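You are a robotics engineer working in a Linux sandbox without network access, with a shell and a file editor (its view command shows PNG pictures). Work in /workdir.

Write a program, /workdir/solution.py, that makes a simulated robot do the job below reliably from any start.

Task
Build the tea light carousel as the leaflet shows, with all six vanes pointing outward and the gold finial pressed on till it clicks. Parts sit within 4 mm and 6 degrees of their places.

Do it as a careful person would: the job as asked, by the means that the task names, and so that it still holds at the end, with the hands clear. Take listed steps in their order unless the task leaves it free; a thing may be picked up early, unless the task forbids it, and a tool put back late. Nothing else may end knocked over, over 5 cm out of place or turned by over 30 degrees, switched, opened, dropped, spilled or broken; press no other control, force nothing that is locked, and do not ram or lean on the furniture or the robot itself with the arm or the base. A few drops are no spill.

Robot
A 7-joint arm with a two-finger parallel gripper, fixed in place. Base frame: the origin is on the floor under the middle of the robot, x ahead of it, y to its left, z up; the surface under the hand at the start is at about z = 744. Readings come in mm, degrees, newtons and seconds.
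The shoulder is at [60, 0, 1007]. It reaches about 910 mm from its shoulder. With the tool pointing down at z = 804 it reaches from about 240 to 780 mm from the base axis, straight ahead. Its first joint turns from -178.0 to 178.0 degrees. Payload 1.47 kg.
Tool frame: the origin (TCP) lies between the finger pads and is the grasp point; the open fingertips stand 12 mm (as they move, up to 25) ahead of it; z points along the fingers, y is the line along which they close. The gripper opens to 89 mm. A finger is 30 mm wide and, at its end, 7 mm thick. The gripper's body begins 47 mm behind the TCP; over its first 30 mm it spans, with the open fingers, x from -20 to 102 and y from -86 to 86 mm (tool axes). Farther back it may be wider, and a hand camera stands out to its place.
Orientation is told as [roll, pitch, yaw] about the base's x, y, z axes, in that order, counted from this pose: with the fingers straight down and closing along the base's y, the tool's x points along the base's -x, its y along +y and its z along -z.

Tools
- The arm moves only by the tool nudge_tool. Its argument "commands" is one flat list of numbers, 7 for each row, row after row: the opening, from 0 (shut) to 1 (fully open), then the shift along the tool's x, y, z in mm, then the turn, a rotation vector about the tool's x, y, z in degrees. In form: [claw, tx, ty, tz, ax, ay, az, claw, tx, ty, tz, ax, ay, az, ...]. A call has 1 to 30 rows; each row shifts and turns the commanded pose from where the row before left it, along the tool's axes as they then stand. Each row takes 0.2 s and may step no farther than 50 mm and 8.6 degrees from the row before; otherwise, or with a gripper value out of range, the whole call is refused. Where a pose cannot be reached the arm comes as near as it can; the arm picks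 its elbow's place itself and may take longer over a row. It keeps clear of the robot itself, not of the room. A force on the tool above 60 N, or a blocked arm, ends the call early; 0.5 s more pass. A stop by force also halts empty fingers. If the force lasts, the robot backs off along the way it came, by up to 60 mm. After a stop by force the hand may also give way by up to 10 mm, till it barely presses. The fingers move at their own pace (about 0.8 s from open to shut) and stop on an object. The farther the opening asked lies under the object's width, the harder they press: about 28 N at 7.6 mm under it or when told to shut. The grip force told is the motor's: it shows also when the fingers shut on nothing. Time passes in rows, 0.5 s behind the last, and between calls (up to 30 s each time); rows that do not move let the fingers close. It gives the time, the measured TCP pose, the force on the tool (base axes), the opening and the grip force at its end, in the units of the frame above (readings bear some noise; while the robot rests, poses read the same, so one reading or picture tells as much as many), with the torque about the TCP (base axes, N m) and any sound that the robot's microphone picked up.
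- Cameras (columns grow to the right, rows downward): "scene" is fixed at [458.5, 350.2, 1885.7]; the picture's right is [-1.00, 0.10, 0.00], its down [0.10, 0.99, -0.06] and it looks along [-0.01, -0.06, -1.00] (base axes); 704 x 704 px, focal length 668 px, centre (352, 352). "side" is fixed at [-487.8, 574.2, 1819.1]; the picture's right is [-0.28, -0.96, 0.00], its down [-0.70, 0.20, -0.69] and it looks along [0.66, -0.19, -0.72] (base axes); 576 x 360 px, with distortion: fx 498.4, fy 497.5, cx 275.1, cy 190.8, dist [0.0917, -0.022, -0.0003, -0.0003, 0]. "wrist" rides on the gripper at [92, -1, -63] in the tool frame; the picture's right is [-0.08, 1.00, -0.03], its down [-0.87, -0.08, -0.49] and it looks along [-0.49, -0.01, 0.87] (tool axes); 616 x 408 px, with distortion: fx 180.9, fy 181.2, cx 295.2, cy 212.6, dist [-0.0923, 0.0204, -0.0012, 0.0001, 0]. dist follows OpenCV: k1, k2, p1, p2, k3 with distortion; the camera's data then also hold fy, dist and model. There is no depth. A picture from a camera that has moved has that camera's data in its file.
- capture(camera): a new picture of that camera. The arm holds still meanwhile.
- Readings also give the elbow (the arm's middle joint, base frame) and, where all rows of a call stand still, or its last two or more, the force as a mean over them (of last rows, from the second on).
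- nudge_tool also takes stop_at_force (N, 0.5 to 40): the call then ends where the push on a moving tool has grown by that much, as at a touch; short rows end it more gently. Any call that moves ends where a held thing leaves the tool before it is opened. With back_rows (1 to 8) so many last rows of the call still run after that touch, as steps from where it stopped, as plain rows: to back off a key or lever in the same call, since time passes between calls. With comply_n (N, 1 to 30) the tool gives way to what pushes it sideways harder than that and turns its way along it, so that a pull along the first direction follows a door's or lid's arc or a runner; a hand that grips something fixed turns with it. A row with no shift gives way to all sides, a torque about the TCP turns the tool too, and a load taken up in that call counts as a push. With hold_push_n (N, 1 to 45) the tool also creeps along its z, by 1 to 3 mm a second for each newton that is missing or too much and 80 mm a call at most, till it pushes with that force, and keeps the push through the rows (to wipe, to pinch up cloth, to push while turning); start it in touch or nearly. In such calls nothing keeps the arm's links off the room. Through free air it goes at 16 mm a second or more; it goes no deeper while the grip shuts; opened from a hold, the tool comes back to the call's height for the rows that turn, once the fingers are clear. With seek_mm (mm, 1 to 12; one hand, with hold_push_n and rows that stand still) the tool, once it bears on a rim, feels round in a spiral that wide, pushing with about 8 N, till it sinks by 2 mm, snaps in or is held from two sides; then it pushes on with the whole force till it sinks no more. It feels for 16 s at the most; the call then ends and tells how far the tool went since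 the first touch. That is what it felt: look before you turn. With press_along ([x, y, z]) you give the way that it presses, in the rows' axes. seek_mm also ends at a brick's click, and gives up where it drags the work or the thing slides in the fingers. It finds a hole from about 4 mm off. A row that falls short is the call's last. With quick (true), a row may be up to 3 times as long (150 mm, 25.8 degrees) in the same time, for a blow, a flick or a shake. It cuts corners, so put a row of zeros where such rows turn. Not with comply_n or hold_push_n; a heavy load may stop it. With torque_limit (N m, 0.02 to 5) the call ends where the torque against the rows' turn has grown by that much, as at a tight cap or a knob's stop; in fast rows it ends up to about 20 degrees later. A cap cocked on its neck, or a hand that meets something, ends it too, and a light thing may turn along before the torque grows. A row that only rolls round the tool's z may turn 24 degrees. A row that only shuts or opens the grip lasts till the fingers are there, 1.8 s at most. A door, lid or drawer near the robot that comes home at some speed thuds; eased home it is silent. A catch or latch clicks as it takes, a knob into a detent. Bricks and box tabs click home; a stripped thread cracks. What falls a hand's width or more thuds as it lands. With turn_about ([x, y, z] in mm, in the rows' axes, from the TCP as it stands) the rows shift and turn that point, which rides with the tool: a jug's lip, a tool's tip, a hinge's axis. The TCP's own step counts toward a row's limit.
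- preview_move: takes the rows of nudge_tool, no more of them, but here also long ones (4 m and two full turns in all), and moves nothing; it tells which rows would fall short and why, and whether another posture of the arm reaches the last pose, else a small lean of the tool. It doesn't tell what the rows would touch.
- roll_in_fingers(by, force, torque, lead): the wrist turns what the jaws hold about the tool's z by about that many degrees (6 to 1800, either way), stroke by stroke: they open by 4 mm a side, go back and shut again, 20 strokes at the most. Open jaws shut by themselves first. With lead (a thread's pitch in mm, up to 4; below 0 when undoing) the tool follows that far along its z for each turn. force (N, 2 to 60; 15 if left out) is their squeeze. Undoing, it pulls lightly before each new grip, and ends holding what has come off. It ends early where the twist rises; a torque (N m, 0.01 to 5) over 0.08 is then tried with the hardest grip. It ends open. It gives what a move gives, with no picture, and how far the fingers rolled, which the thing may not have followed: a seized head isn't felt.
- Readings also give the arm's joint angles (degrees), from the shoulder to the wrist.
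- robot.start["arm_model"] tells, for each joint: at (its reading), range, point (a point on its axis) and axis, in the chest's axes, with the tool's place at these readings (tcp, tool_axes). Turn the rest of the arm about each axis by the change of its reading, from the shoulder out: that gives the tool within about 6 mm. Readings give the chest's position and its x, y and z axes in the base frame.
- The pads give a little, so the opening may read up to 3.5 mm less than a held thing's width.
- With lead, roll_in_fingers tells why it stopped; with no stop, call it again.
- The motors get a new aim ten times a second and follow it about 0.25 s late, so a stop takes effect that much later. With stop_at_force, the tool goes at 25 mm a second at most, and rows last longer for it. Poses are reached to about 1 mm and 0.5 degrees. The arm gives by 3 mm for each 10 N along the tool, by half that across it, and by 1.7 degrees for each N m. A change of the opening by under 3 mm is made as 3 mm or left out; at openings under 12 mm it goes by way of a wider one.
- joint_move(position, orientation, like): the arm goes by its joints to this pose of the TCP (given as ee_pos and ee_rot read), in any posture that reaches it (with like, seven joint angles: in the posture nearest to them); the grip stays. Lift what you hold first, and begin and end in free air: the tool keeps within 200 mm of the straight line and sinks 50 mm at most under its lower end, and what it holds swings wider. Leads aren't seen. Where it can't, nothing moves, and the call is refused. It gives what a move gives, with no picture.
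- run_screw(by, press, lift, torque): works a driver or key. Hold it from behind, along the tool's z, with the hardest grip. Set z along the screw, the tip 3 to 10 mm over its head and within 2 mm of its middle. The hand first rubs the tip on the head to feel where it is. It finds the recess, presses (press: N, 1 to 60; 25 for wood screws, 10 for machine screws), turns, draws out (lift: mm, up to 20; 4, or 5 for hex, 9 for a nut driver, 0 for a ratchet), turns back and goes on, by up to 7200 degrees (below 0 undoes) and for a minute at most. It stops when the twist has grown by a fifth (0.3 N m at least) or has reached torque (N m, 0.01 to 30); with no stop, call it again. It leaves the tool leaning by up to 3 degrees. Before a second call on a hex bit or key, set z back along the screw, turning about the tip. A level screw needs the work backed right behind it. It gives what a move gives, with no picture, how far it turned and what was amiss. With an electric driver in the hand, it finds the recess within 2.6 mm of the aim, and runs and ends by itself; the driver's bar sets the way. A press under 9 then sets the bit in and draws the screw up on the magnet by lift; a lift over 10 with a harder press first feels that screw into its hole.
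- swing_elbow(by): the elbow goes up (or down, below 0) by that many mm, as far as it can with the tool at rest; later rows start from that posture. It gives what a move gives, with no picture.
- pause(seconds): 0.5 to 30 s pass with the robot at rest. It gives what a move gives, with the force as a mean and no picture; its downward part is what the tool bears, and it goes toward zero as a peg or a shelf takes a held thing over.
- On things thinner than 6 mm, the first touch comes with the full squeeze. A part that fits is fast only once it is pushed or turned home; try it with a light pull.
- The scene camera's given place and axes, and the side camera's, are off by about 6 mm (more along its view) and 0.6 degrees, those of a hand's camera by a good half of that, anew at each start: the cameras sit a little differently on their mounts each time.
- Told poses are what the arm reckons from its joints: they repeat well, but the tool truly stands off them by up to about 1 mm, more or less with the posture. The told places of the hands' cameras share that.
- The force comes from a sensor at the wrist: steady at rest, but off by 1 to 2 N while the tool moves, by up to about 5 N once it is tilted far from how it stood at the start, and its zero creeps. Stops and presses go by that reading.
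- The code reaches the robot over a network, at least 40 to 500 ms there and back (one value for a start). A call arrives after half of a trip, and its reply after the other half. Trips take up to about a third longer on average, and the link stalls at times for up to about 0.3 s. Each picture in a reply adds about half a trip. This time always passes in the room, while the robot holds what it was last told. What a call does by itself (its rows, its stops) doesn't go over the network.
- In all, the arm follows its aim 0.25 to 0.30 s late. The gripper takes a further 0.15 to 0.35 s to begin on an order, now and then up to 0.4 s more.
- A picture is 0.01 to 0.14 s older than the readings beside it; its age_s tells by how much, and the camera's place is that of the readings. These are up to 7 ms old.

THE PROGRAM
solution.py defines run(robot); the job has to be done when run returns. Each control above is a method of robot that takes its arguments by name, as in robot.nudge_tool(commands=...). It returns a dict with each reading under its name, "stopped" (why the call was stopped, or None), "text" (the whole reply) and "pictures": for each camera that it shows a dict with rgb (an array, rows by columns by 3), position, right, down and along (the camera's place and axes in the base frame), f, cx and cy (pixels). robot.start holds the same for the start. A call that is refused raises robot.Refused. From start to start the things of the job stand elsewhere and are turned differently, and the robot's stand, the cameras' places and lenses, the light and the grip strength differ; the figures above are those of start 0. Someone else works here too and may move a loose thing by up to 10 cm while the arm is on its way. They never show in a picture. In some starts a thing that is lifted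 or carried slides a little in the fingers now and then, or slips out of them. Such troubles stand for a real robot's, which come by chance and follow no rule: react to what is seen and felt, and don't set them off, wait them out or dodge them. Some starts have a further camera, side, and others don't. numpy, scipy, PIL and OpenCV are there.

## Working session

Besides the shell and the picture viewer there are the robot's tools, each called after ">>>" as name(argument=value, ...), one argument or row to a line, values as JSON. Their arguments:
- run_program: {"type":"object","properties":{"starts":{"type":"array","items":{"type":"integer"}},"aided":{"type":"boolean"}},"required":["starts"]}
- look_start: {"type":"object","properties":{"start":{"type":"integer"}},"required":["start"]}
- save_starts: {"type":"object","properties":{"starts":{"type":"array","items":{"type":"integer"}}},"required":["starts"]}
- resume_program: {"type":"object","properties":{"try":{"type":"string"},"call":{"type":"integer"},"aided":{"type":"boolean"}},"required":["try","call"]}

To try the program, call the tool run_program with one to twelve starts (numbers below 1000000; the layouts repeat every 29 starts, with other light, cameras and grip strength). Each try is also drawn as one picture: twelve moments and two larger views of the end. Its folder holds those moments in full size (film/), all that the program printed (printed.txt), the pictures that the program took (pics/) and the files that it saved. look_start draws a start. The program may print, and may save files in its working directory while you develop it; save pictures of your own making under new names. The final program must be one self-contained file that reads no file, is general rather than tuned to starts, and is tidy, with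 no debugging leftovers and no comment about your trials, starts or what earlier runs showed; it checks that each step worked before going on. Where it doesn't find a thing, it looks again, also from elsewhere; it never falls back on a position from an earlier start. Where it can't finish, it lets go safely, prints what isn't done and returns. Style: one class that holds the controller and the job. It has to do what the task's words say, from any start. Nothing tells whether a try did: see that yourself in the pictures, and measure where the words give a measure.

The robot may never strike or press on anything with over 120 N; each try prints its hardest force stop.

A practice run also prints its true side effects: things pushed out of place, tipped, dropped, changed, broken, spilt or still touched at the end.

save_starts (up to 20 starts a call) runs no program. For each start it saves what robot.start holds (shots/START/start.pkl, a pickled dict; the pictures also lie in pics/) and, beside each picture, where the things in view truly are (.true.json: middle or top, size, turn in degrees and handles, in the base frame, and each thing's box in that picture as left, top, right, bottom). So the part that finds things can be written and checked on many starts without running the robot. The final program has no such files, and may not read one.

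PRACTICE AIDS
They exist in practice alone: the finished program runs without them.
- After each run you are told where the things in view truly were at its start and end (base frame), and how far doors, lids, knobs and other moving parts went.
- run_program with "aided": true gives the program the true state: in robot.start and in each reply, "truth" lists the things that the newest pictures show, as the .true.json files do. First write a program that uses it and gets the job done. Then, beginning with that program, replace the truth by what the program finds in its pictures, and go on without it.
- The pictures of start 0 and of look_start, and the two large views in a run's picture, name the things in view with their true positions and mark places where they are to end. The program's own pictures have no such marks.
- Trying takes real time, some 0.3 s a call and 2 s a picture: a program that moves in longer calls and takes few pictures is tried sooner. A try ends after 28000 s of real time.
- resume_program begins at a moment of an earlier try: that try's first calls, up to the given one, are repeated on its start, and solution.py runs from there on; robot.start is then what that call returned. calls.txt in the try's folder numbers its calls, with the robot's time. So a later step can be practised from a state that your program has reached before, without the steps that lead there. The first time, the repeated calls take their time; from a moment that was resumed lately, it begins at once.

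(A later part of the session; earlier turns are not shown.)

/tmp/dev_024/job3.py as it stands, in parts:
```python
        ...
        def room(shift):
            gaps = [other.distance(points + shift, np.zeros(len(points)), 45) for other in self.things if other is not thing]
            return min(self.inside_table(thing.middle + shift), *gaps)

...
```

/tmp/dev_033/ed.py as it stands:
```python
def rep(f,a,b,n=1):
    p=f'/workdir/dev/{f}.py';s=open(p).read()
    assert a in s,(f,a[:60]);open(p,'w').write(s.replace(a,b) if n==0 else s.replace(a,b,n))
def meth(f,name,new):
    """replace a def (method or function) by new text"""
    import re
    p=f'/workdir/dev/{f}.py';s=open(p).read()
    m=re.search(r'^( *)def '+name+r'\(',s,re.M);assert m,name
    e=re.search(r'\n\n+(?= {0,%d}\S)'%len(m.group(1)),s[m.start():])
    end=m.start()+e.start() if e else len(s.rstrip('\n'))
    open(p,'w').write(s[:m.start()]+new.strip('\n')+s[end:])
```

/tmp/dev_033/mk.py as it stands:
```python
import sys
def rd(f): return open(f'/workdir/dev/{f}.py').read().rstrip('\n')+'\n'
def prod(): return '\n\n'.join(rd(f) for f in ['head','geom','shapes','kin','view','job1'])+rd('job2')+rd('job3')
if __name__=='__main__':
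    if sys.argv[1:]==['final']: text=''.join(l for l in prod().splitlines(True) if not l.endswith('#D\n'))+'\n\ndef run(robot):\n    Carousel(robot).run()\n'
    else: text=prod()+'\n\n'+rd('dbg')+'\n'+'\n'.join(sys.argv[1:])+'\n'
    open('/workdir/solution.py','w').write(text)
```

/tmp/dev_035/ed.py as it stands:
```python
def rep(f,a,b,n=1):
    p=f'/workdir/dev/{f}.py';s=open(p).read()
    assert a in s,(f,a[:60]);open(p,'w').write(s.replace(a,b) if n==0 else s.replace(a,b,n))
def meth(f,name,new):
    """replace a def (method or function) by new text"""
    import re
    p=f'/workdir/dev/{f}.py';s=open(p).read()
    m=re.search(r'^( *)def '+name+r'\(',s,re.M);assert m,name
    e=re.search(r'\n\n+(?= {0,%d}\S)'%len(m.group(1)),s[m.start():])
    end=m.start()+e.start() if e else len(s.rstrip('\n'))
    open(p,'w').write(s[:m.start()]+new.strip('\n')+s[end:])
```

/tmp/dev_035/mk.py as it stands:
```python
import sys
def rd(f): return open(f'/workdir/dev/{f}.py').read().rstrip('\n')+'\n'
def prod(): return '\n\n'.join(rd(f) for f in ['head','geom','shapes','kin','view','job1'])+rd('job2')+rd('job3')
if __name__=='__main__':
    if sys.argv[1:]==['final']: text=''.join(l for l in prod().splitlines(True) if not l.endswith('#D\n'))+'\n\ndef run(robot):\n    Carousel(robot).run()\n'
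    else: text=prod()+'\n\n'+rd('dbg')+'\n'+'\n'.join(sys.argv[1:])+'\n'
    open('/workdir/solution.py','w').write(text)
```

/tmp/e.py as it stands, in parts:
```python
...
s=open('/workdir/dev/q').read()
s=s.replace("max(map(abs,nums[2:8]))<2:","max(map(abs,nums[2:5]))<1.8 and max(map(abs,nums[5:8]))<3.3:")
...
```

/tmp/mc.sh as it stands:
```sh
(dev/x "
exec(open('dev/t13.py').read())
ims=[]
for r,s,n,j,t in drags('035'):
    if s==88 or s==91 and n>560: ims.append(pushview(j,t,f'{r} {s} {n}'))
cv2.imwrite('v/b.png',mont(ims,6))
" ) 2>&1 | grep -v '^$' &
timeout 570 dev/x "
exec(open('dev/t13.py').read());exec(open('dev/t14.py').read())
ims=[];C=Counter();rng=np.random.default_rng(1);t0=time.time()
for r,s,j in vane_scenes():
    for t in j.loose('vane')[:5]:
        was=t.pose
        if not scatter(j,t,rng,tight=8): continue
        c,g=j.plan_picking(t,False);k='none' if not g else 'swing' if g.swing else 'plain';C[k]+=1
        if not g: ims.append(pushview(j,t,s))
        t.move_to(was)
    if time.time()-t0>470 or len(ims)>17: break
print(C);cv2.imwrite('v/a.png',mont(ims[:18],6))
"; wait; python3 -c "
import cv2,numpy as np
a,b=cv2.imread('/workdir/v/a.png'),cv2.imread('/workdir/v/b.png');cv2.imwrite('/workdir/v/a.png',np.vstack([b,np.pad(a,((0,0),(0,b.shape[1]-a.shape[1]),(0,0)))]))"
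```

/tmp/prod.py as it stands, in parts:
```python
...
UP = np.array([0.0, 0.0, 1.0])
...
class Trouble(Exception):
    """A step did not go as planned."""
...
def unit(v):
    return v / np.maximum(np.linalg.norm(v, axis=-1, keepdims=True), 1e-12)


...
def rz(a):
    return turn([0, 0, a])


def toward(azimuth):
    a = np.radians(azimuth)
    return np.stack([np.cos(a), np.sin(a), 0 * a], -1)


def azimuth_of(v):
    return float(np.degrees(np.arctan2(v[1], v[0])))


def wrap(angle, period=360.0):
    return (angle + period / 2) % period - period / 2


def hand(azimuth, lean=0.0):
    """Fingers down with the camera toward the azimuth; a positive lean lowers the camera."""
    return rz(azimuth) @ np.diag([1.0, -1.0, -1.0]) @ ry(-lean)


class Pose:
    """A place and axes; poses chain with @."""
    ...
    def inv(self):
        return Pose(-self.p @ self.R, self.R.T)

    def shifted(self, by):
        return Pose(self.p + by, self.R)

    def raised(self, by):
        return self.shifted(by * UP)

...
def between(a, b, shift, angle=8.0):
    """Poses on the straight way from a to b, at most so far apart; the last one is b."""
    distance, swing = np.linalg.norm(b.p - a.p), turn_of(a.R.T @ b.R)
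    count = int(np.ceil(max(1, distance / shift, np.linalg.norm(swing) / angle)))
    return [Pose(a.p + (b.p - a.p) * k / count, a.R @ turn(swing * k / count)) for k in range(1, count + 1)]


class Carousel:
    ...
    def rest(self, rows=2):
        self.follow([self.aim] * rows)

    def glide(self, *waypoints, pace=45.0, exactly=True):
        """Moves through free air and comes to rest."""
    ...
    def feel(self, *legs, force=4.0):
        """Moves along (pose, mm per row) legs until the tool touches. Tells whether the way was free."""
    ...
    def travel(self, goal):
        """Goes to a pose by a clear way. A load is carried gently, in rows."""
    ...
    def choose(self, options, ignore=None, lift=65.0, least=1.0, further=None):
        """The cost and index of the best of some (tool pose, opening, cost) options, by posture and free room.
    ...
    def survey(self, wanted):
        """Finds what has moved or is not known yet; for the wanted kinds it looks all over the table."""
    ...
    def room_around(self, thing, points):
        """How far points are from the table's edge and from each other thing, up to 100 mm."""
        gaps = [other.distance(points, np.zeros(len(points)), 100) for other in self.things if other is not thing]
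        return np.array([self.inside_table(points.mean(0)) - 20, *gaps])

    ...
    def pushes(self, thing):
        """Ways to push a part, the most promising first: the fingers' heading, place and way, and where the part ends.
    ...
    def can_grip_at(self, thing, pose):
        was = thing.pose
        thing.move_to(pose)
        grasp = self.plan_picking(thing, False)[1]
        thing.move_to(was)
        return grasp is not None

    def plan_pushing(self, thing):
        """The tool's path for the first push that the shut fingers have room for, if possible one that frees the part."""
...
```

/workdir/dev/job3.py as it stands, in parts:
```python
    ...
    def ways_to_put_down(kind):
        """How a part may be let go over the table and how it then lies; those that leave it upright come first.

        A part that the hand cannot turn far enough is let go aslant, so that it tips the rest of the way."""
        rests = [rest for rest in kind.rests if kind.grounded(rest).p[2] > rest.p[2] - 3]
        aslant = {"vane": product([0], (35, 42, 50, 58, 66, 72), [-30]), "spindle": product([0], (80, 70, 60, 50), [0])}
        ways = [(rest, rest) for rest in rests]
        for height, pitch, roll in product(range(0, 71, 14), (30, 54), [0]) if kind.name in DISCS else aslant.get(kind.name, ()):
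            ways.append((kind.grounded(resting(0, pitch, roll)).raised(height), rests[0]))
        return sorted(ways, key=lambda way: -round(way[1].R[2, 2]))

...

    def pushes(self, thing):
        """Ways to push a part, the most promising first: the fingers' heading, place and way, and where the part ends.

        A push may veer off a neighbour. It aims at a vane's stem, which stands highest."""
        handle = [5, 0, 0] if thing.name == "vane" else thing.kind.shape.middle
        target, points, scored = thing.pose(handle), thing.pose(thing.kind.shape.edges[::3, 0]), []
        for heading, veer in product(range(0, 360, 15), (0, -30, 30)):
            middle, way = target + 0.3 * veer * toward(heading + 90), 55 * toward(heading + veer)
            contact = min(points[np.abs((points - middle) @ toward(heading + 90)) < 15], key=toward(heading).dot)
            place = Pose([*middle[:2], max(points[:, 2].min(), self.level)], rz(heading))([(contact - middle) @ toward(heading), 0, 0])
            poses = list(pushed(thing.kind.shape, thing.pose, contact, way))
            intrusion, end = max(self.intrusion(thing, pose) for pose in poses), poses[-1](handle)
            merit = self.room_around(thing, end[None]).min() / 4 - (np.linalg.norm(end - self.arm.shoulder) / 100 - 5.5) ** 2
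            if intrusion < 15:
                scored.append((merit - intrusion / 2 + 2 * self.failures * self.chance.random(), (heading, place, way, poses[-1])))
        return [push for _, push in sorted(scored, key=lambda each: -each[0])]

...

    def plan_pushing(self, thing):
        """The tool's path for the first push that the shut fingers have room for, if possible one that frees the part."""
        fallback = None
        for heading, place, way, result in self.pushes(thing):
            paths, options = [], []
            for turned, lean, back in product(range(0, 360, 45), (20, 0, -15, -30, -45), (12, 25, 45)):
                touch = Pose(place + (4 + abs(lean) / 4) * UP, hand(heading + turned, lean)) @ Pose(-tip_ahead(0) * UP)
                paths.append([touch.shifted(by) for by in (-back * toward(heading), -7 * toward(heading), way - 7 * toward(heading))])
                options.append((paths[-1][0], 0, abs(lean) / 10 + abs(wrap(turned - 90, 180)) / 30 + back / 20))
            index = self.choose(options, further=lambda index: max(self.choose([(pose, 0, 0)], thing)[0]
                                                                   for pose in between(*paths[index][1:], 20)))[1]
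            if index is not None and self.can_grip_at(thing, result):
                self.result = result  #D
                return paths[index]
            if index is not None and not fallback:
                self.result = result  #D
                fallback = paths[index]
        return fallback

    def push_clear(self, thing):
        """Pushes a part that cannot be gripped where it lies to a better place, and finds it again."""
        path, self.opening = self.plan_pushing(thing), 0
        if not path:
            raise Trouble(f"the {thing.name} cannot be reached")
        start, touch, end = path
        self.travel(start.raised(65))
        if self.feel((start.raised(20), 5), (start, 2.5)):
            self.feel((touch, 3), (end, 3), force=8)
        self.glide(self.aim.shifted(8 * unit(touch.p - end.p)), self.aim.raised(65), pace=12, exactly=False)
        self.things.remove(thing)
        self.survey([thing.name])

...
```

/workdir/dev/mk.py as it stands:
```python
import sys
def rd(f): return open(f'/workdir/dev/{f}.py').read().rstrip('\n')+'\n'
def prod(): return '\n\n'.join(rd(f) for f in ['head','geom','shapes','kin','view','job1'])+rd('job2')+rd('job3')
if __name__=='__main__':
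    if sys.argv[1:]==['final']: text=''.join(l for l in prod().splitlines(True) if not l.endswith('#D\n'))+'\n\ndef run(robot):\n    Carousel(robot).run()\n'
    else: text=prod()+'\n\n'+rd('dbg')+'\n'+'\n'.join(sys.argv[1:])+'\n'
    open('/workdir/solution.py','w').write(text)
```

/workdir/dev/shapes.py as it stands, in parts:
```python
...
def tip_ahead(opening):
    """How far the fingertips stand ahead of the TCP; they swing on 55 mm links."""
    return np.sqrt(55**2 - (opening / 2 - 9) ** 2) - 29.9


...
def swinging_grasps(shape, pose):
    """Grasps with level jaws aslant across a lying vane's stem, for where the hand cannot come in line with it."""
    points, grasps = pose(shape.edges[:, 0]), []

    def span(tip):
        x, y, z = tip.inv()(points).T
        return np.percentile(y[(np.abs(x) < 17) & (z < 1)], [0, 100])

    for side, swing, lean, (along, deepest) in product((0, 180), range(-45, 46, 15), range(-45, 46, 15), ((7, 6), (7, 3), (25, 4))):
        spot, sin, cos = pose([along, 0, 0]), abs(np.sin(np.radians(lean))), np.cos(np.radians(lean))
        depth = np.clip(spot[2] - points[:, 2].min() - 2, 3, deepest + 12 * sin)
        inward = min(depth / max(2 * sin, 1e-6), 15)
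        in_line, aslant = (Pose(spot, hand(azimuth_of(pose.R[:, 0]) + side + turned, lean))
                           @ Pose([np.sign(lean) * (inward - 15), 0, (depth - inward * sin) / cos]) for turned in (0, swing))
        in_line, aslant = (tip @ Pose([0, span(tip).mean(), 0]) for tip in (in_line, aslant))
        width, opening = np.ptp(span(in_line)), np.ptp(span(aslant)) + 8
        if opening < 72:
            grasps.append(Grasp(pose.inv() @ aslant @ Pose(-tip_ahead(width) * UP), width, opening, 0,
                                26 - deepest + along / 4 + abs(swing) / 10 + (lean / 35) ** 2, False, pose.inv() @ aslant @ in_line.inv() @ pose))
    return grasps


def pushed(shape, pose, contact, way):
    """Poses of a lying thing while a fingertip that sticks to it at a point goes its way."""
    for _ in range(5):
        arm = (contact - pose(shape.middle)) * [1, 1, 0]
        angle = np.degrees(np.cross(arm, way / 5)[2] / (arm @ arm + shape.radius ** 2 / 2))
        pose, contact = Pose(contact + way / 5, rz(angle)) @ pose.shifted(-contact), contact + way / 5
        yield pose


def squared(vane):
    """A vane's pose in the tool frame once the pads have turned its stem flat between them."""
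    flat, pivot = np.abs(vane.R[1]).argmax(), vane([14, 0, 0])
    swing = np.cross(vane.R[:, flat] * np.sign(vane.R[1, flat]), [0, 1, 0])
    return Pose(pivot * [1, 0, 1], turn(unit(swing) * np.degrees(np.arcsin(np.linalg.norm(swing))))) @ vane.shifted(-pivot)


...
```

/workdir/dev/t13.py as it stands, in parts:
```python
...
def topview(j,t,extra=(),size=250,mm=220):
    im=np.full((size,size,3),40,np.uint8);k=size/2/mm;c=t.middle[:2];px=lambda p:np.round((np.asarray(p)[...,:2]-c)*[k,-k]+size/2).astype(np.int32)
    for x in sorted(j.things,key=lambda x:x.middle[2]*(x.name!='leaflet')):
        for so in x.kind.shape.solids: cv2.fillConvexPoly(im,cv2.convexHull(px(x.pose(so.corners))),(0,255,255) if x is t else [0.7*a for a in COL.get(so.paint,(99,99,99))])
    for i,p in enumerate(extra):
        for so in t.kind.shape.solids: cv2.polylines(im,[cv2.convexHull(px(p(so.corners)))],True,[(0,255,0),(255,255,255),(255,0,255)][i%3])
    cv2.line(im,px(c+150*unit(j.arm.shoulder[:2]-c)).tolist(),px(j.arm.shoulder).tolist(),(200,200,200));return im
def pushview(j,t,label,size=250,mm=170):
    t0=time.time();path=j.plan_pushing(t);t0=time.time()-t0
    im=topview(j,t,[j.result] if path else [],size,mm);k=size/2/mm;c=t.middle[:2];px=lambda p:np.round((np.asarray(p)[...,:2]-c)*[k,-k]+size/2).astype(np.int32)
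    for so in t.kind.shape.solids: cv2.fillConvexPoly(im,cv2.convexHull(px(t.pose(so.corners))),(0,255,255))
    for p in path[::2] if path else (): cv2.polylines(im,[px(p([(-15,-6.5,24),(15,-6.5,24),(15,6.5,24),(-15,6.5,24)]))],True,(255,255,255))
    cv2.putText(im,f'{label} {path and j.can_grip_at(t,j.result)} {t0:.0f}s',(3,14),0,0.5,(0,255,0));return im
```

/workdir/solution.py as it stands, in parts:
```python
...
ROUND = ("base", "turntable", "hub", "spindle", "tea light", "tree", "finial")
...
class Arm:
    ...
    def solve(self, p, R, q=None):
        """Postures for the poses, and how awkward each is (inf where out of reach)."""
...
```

View /workdir/v/a.png

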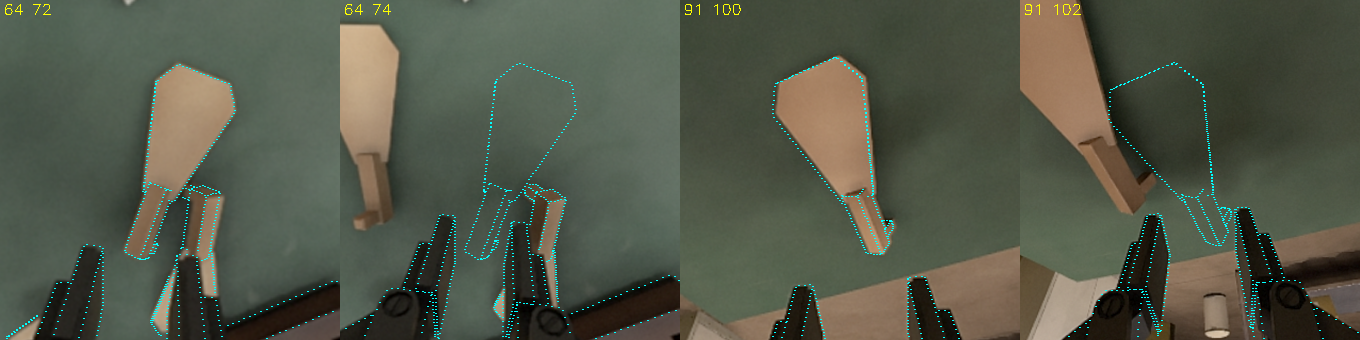

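```bash
cd /workdir; python3 - <<'E'
import re
exec(open('/workdir/dev/ed.py').read())
rep('shapes','points, grasps = pose(shape.edges[:, 0]), []','points, spot, grasps = pose(shape.edges[:, 0]), pose([7, 0, 0]), []')
rep('shapes','''    for side, swing, lean, (along, deepest) in product((0, 180), range(-45, 46, 15), range(-45, 46, 15), ((7, 6), (7, 3), (25, 4))):
        spot, sin, cos = pose([along, 0, 0]), abs(np.sin(np.radians(lean))), np.cos(np.radians(lean))
''','''    for side, swing, lean, deepest in product((0, 180), range(-45, 46, 15), range(-45, 46, 15), (3, 6)):
        sin, cos = abs(np.sin(np.radians(lean))), np.cos(np.radians(lean))
''')
rep('shapes','26 - deepest + along / 4 + abs(swing) / 10','28 - deepest + abs(swing) / 10')
p='/workdir/dev/shapes.py';s=open(p).read();s=s[:s.index('def pushed(')]+s[s.index('def squared('):];open(p,'w').write(s)
meth('job3','pushes','''    def pushes(self, thing):
        """The shifts of a part for which there is room, the most promising first."""
        scored = []
        for heading in range(0, 360, 10):
            intrusion = 0
            for length in range(18, 163, 18):
                pose = thing.pose.shifted(length * toward(heading))
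                intrusion = max(intrusion, self.intrusion(thing, pose))
                if intrusion < 15 and length % 54 == 0:
                    cost = length / 5 + intrusion / 2 + (np.linalg.norm(pose.p - self.arm.shoulder) / 100 - 5.5) ** 2
                    cost += 2 * self.failures * self.chance.random() - self.room_around(thing, pose.p[None]).min() / 5
                    scored.append((cost, pose.p - thing.pose.p))
        return [shift for _, shift in sorted(scored, key=lambda each: each[0])]''')
meth('job3','plan_pushing','''    def plan_pushing(self, thing, shift):
        """Where the shut fingertips come down behind a part and where they end, if they have room.

        They aim at a vane's stem, which stands highest."""
        target, heading = thing.pose([5, 0, 0]) if thing.name == "vane" else thing.middle, azimuth_of(shift)
        frame, ends, options = Pose(target * [1, 1, 0], rz(heading)), [], []
        x, y, z = (frame.inv() @ thing.pose)(thing.kind.shape.edges[:, 0]).T
        for aside, turned in [*product([0], range(0, 360, 45)), *product((-9, 9), (90, 270))]:
            rear = x[np.abs(y - aside) < 15].min()
            height = max(z[(np.abs(y - aside) < 15) & (x < rear + 8)].mean() - 8, z.min() + 3, self.level + 3)
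            for lean, back in product((20, 0, -15, -30, -45), (12, 25, 45)):
                tip = frame @ Pose([rear - back, aside, height + abs(lean) / 4], hand(turned, lean)) @ Pose(-tip_ahead(0) * UP)
                options.append((tip, 0, abs(aside) / 4 + abs(lean) / 10 + abs(wrap(turned - 90, 180)) / 20 + back / 20))
                ends.append(tip.shifted(shift + (back - 7) * unit(shift)))

        def on_the_way(index):
            return max(self.choose([(pose, 0, 0)], thing)[0] for pose in between(options[index][0], ends[index], 25))

        index = self.choose(options, further=on_the_way)[1]
        return None if index is None else (options[index][0], ends[index])''')
meth('job3','push_clear','''    def best_push(self, thing):
        """The first push that can be made and frees the part, or else the first that can be made."""
        paths = []
        for shift in self.pushes(thing):
            if path := self.plan_pushing(thing, shift):
                if self.can_grip_at(thing, thing.pose.shifted(shift)):
                    return path
                paths.append(path)
        if not paths:
            raise Trouble(f"the {thing.name} cannot be reached")
        return paths[0]

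    def push_clear(self, thing):
        """Pushes a part that cannot be gripped where it lies to a better place, and finds it again."""
        (start, end), self.opening = self.best_push(thing), 0
        self.travel(start.raised(65))
        if self.feel((start.raised(20), 5), (start, 2.5)):
            self.feel((end, 4), force=8)
        self.glide(self.aim.shifted(8 * unit(start.p - end.p)), self.aim.raised(65), pace=12, exactly=False)
        self.things.remove(thing)
        self.survey([thing.name])''')
rep('job3','''        ways = [(rest, rest) for rest in rests]
''','''        ways = [(rest.raised(height), rest) for height in ((0, 10) if kind.name == "vane" else [0]) for rest in rests]
''')
meth('t13','pushview','''def pushview(j,t,label,size=250,mm=200):
    t0=time.time()
    try: path=j.best_push(t);w=path[1].p-path[0].p;res=t.pose.shifted(unit(w)*54*(np.linalg.norm(w)//54))
    except Trouble: path=None
    t0=time.time()-t0
    im=topview(j,t,[res] if path else [],size,mm);k=size/2/mm;c=t.middle[:2];px=lambda p:np.round((np.asarray(p)[...,:2]-c)*[k,-k]+size/2).astype(np.int32)
    for so in t.kind.shape.solids: cv2.fillConvexPoly(im,cv2.convexHull(px(t.pose(so.corners))),(0,255,255))
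    for p in path or (): cv2.polylines(im,[px(p([(-15,-6.5,24),(15,-6.5,24),(15,6.5,24),(-15,6.5,24)]))],True,(255,255,255))
    cv2.putText(im,f'{label} {path and j.can_grip_at(t,res)} {t0:.0f}s',(3,14),0,0.5,(0,255,0));return im''')
E
time bash /tmp/mc.sh
```

```text
Counter({'plain': 105, 'none': 13, 'swing': 1})
real	4m38.186s
user	6m29.082s
sys	0m0.690s
```

View /workdir/v/a.png

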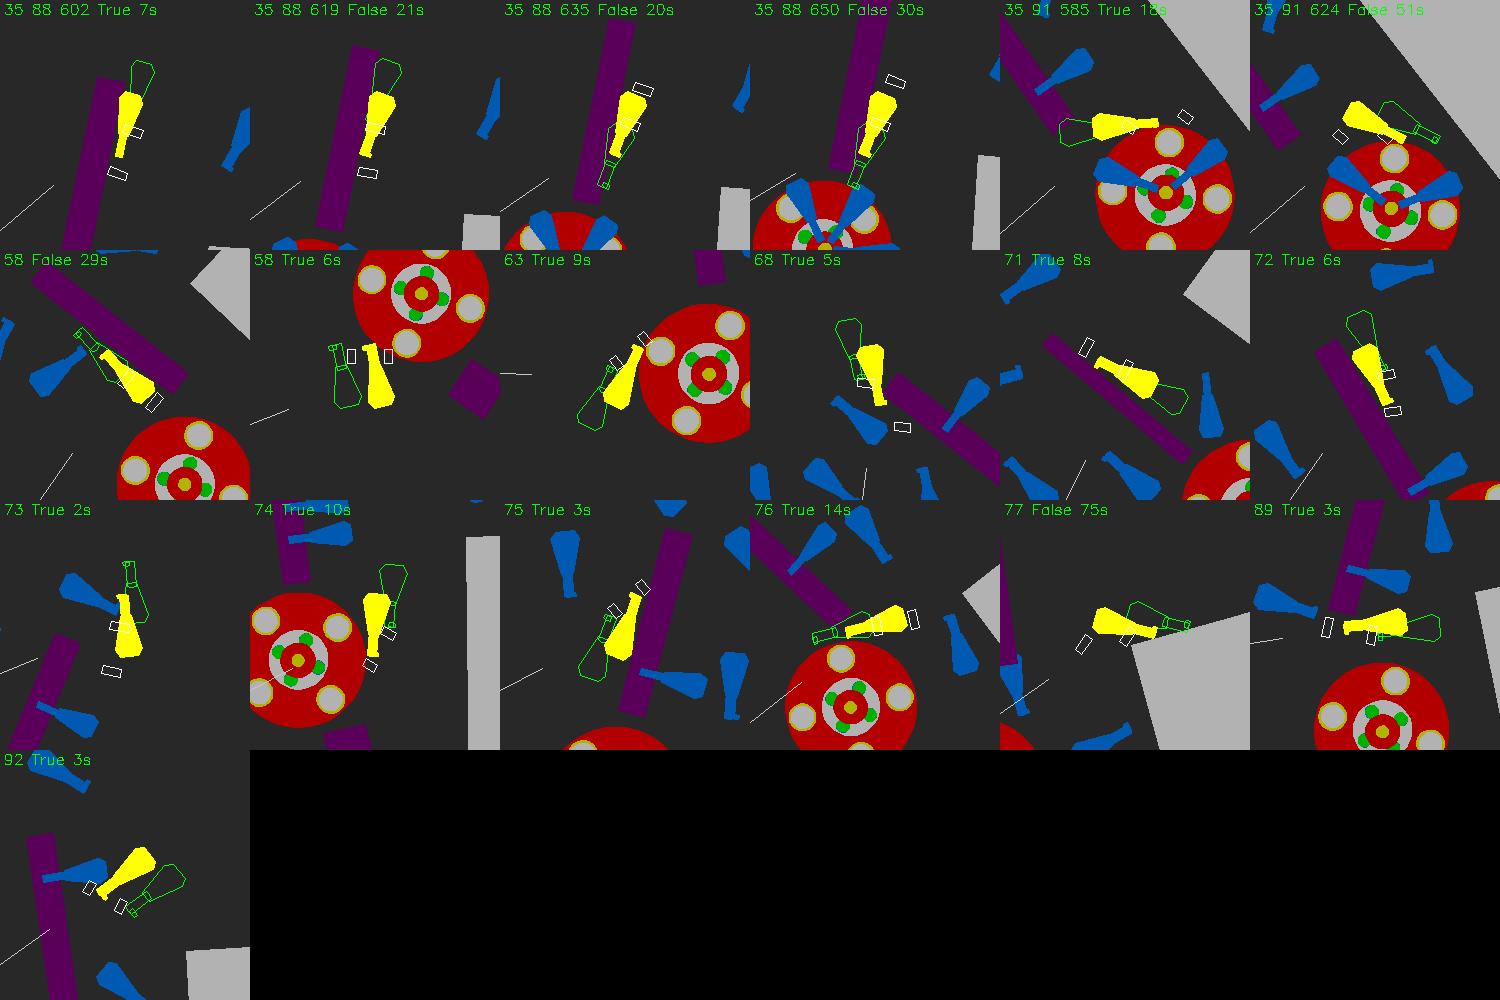

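```bash
cd /workdir; python3 - <<'E'
exec(open('/workdir/dev/ed.py').read())
meth('job3','pushes','''    def pushes(self, thing):
        """Pushes for which a part has room, each with the pose that it leads to; the most promising first.

        A vane that is pushed at an end only goes along its length."""
        axis, scored = azimuth_of(thing.pose.R[:, 2 if thing.name in ROUND else 0]), []
        for angle in range(0, 360, 15):
            way = drift = toward(axis + angle)
            if thing.name == "vane" and abs(wrap(angle, 180)) < 40:
                drift = toward(axis) * (toward(axis) @ way) ** 3
            for length in (54, 108, 162) if angle % 180 == 0 else [54]:
                poses = between(thing.pose, thing.pose.shifted(length * drift), 18)
                intrusion, end = max(self.intrusion(thing, pose) for pose in poses), poses[-1]
                cost = length / 10 + intrusion + (np.linalg.norm(end.p - self.arm.shoulder) / 100 - 5.5) ** 2
                cost += 2 * self.failures * self.chance.random() - self.room_around(thing, end.p[None]).min() / 3
                if intrusion < 15:
                    scored.append((cost, (length * way, end)))
        return [push for _, push in sorted(scored, key=lambda each: each[0])]''')
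rep('job3','for shift in self.pushes(thing):','for shift, pose in self.pushes(thing):')
rep('job3','if self.can_grip_at(thing, thing.pose.shifted(shift)):','if self.can_grip_at(thing, pose):\n                    self.result = pose  #D')
rep('job3','                paths.append(path)','                self.result = self.result if paths else pose  #D\n                paths.append(path)')
rep('job3','for aside, turned in [*product([0], range(0, 360, 45)), *product((-9, 9), (90, 270))]:','for aside, turned in product((-9, 0, 9), range(0, 360, 45)):')
rep('job3','''        index = self.choose(options, further=on_the_way)[1]
        return None''','''        at_end = self.arm.solve([end.p for end in ends], [end.R for end in ends])[1]
        index = self.choose([(tip, 0, cost + more) for (tip, cost), more in zip(options, at_end)], further=on_the_way)[1]
        return None''')
rep('job3','options.append((tip, 0, abs(aside) / 4','options.append((tip, abs(aside) / 4')
rep('t13','w=path[1].p-path[0].p;res=t.pose.shifted(unit(w)*54*(np.linalg.norm(w)//54))','res=j.result')
E
time bash /tmp/mc.sh; python3 dev/mk.py; python3 -m py_compile solution.py
```

```text
Counter({'plain': 105, 'none': 13, 'swing': 1})
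real	3m34.767s
user	5m43.275s
sys	0m0.580s
```

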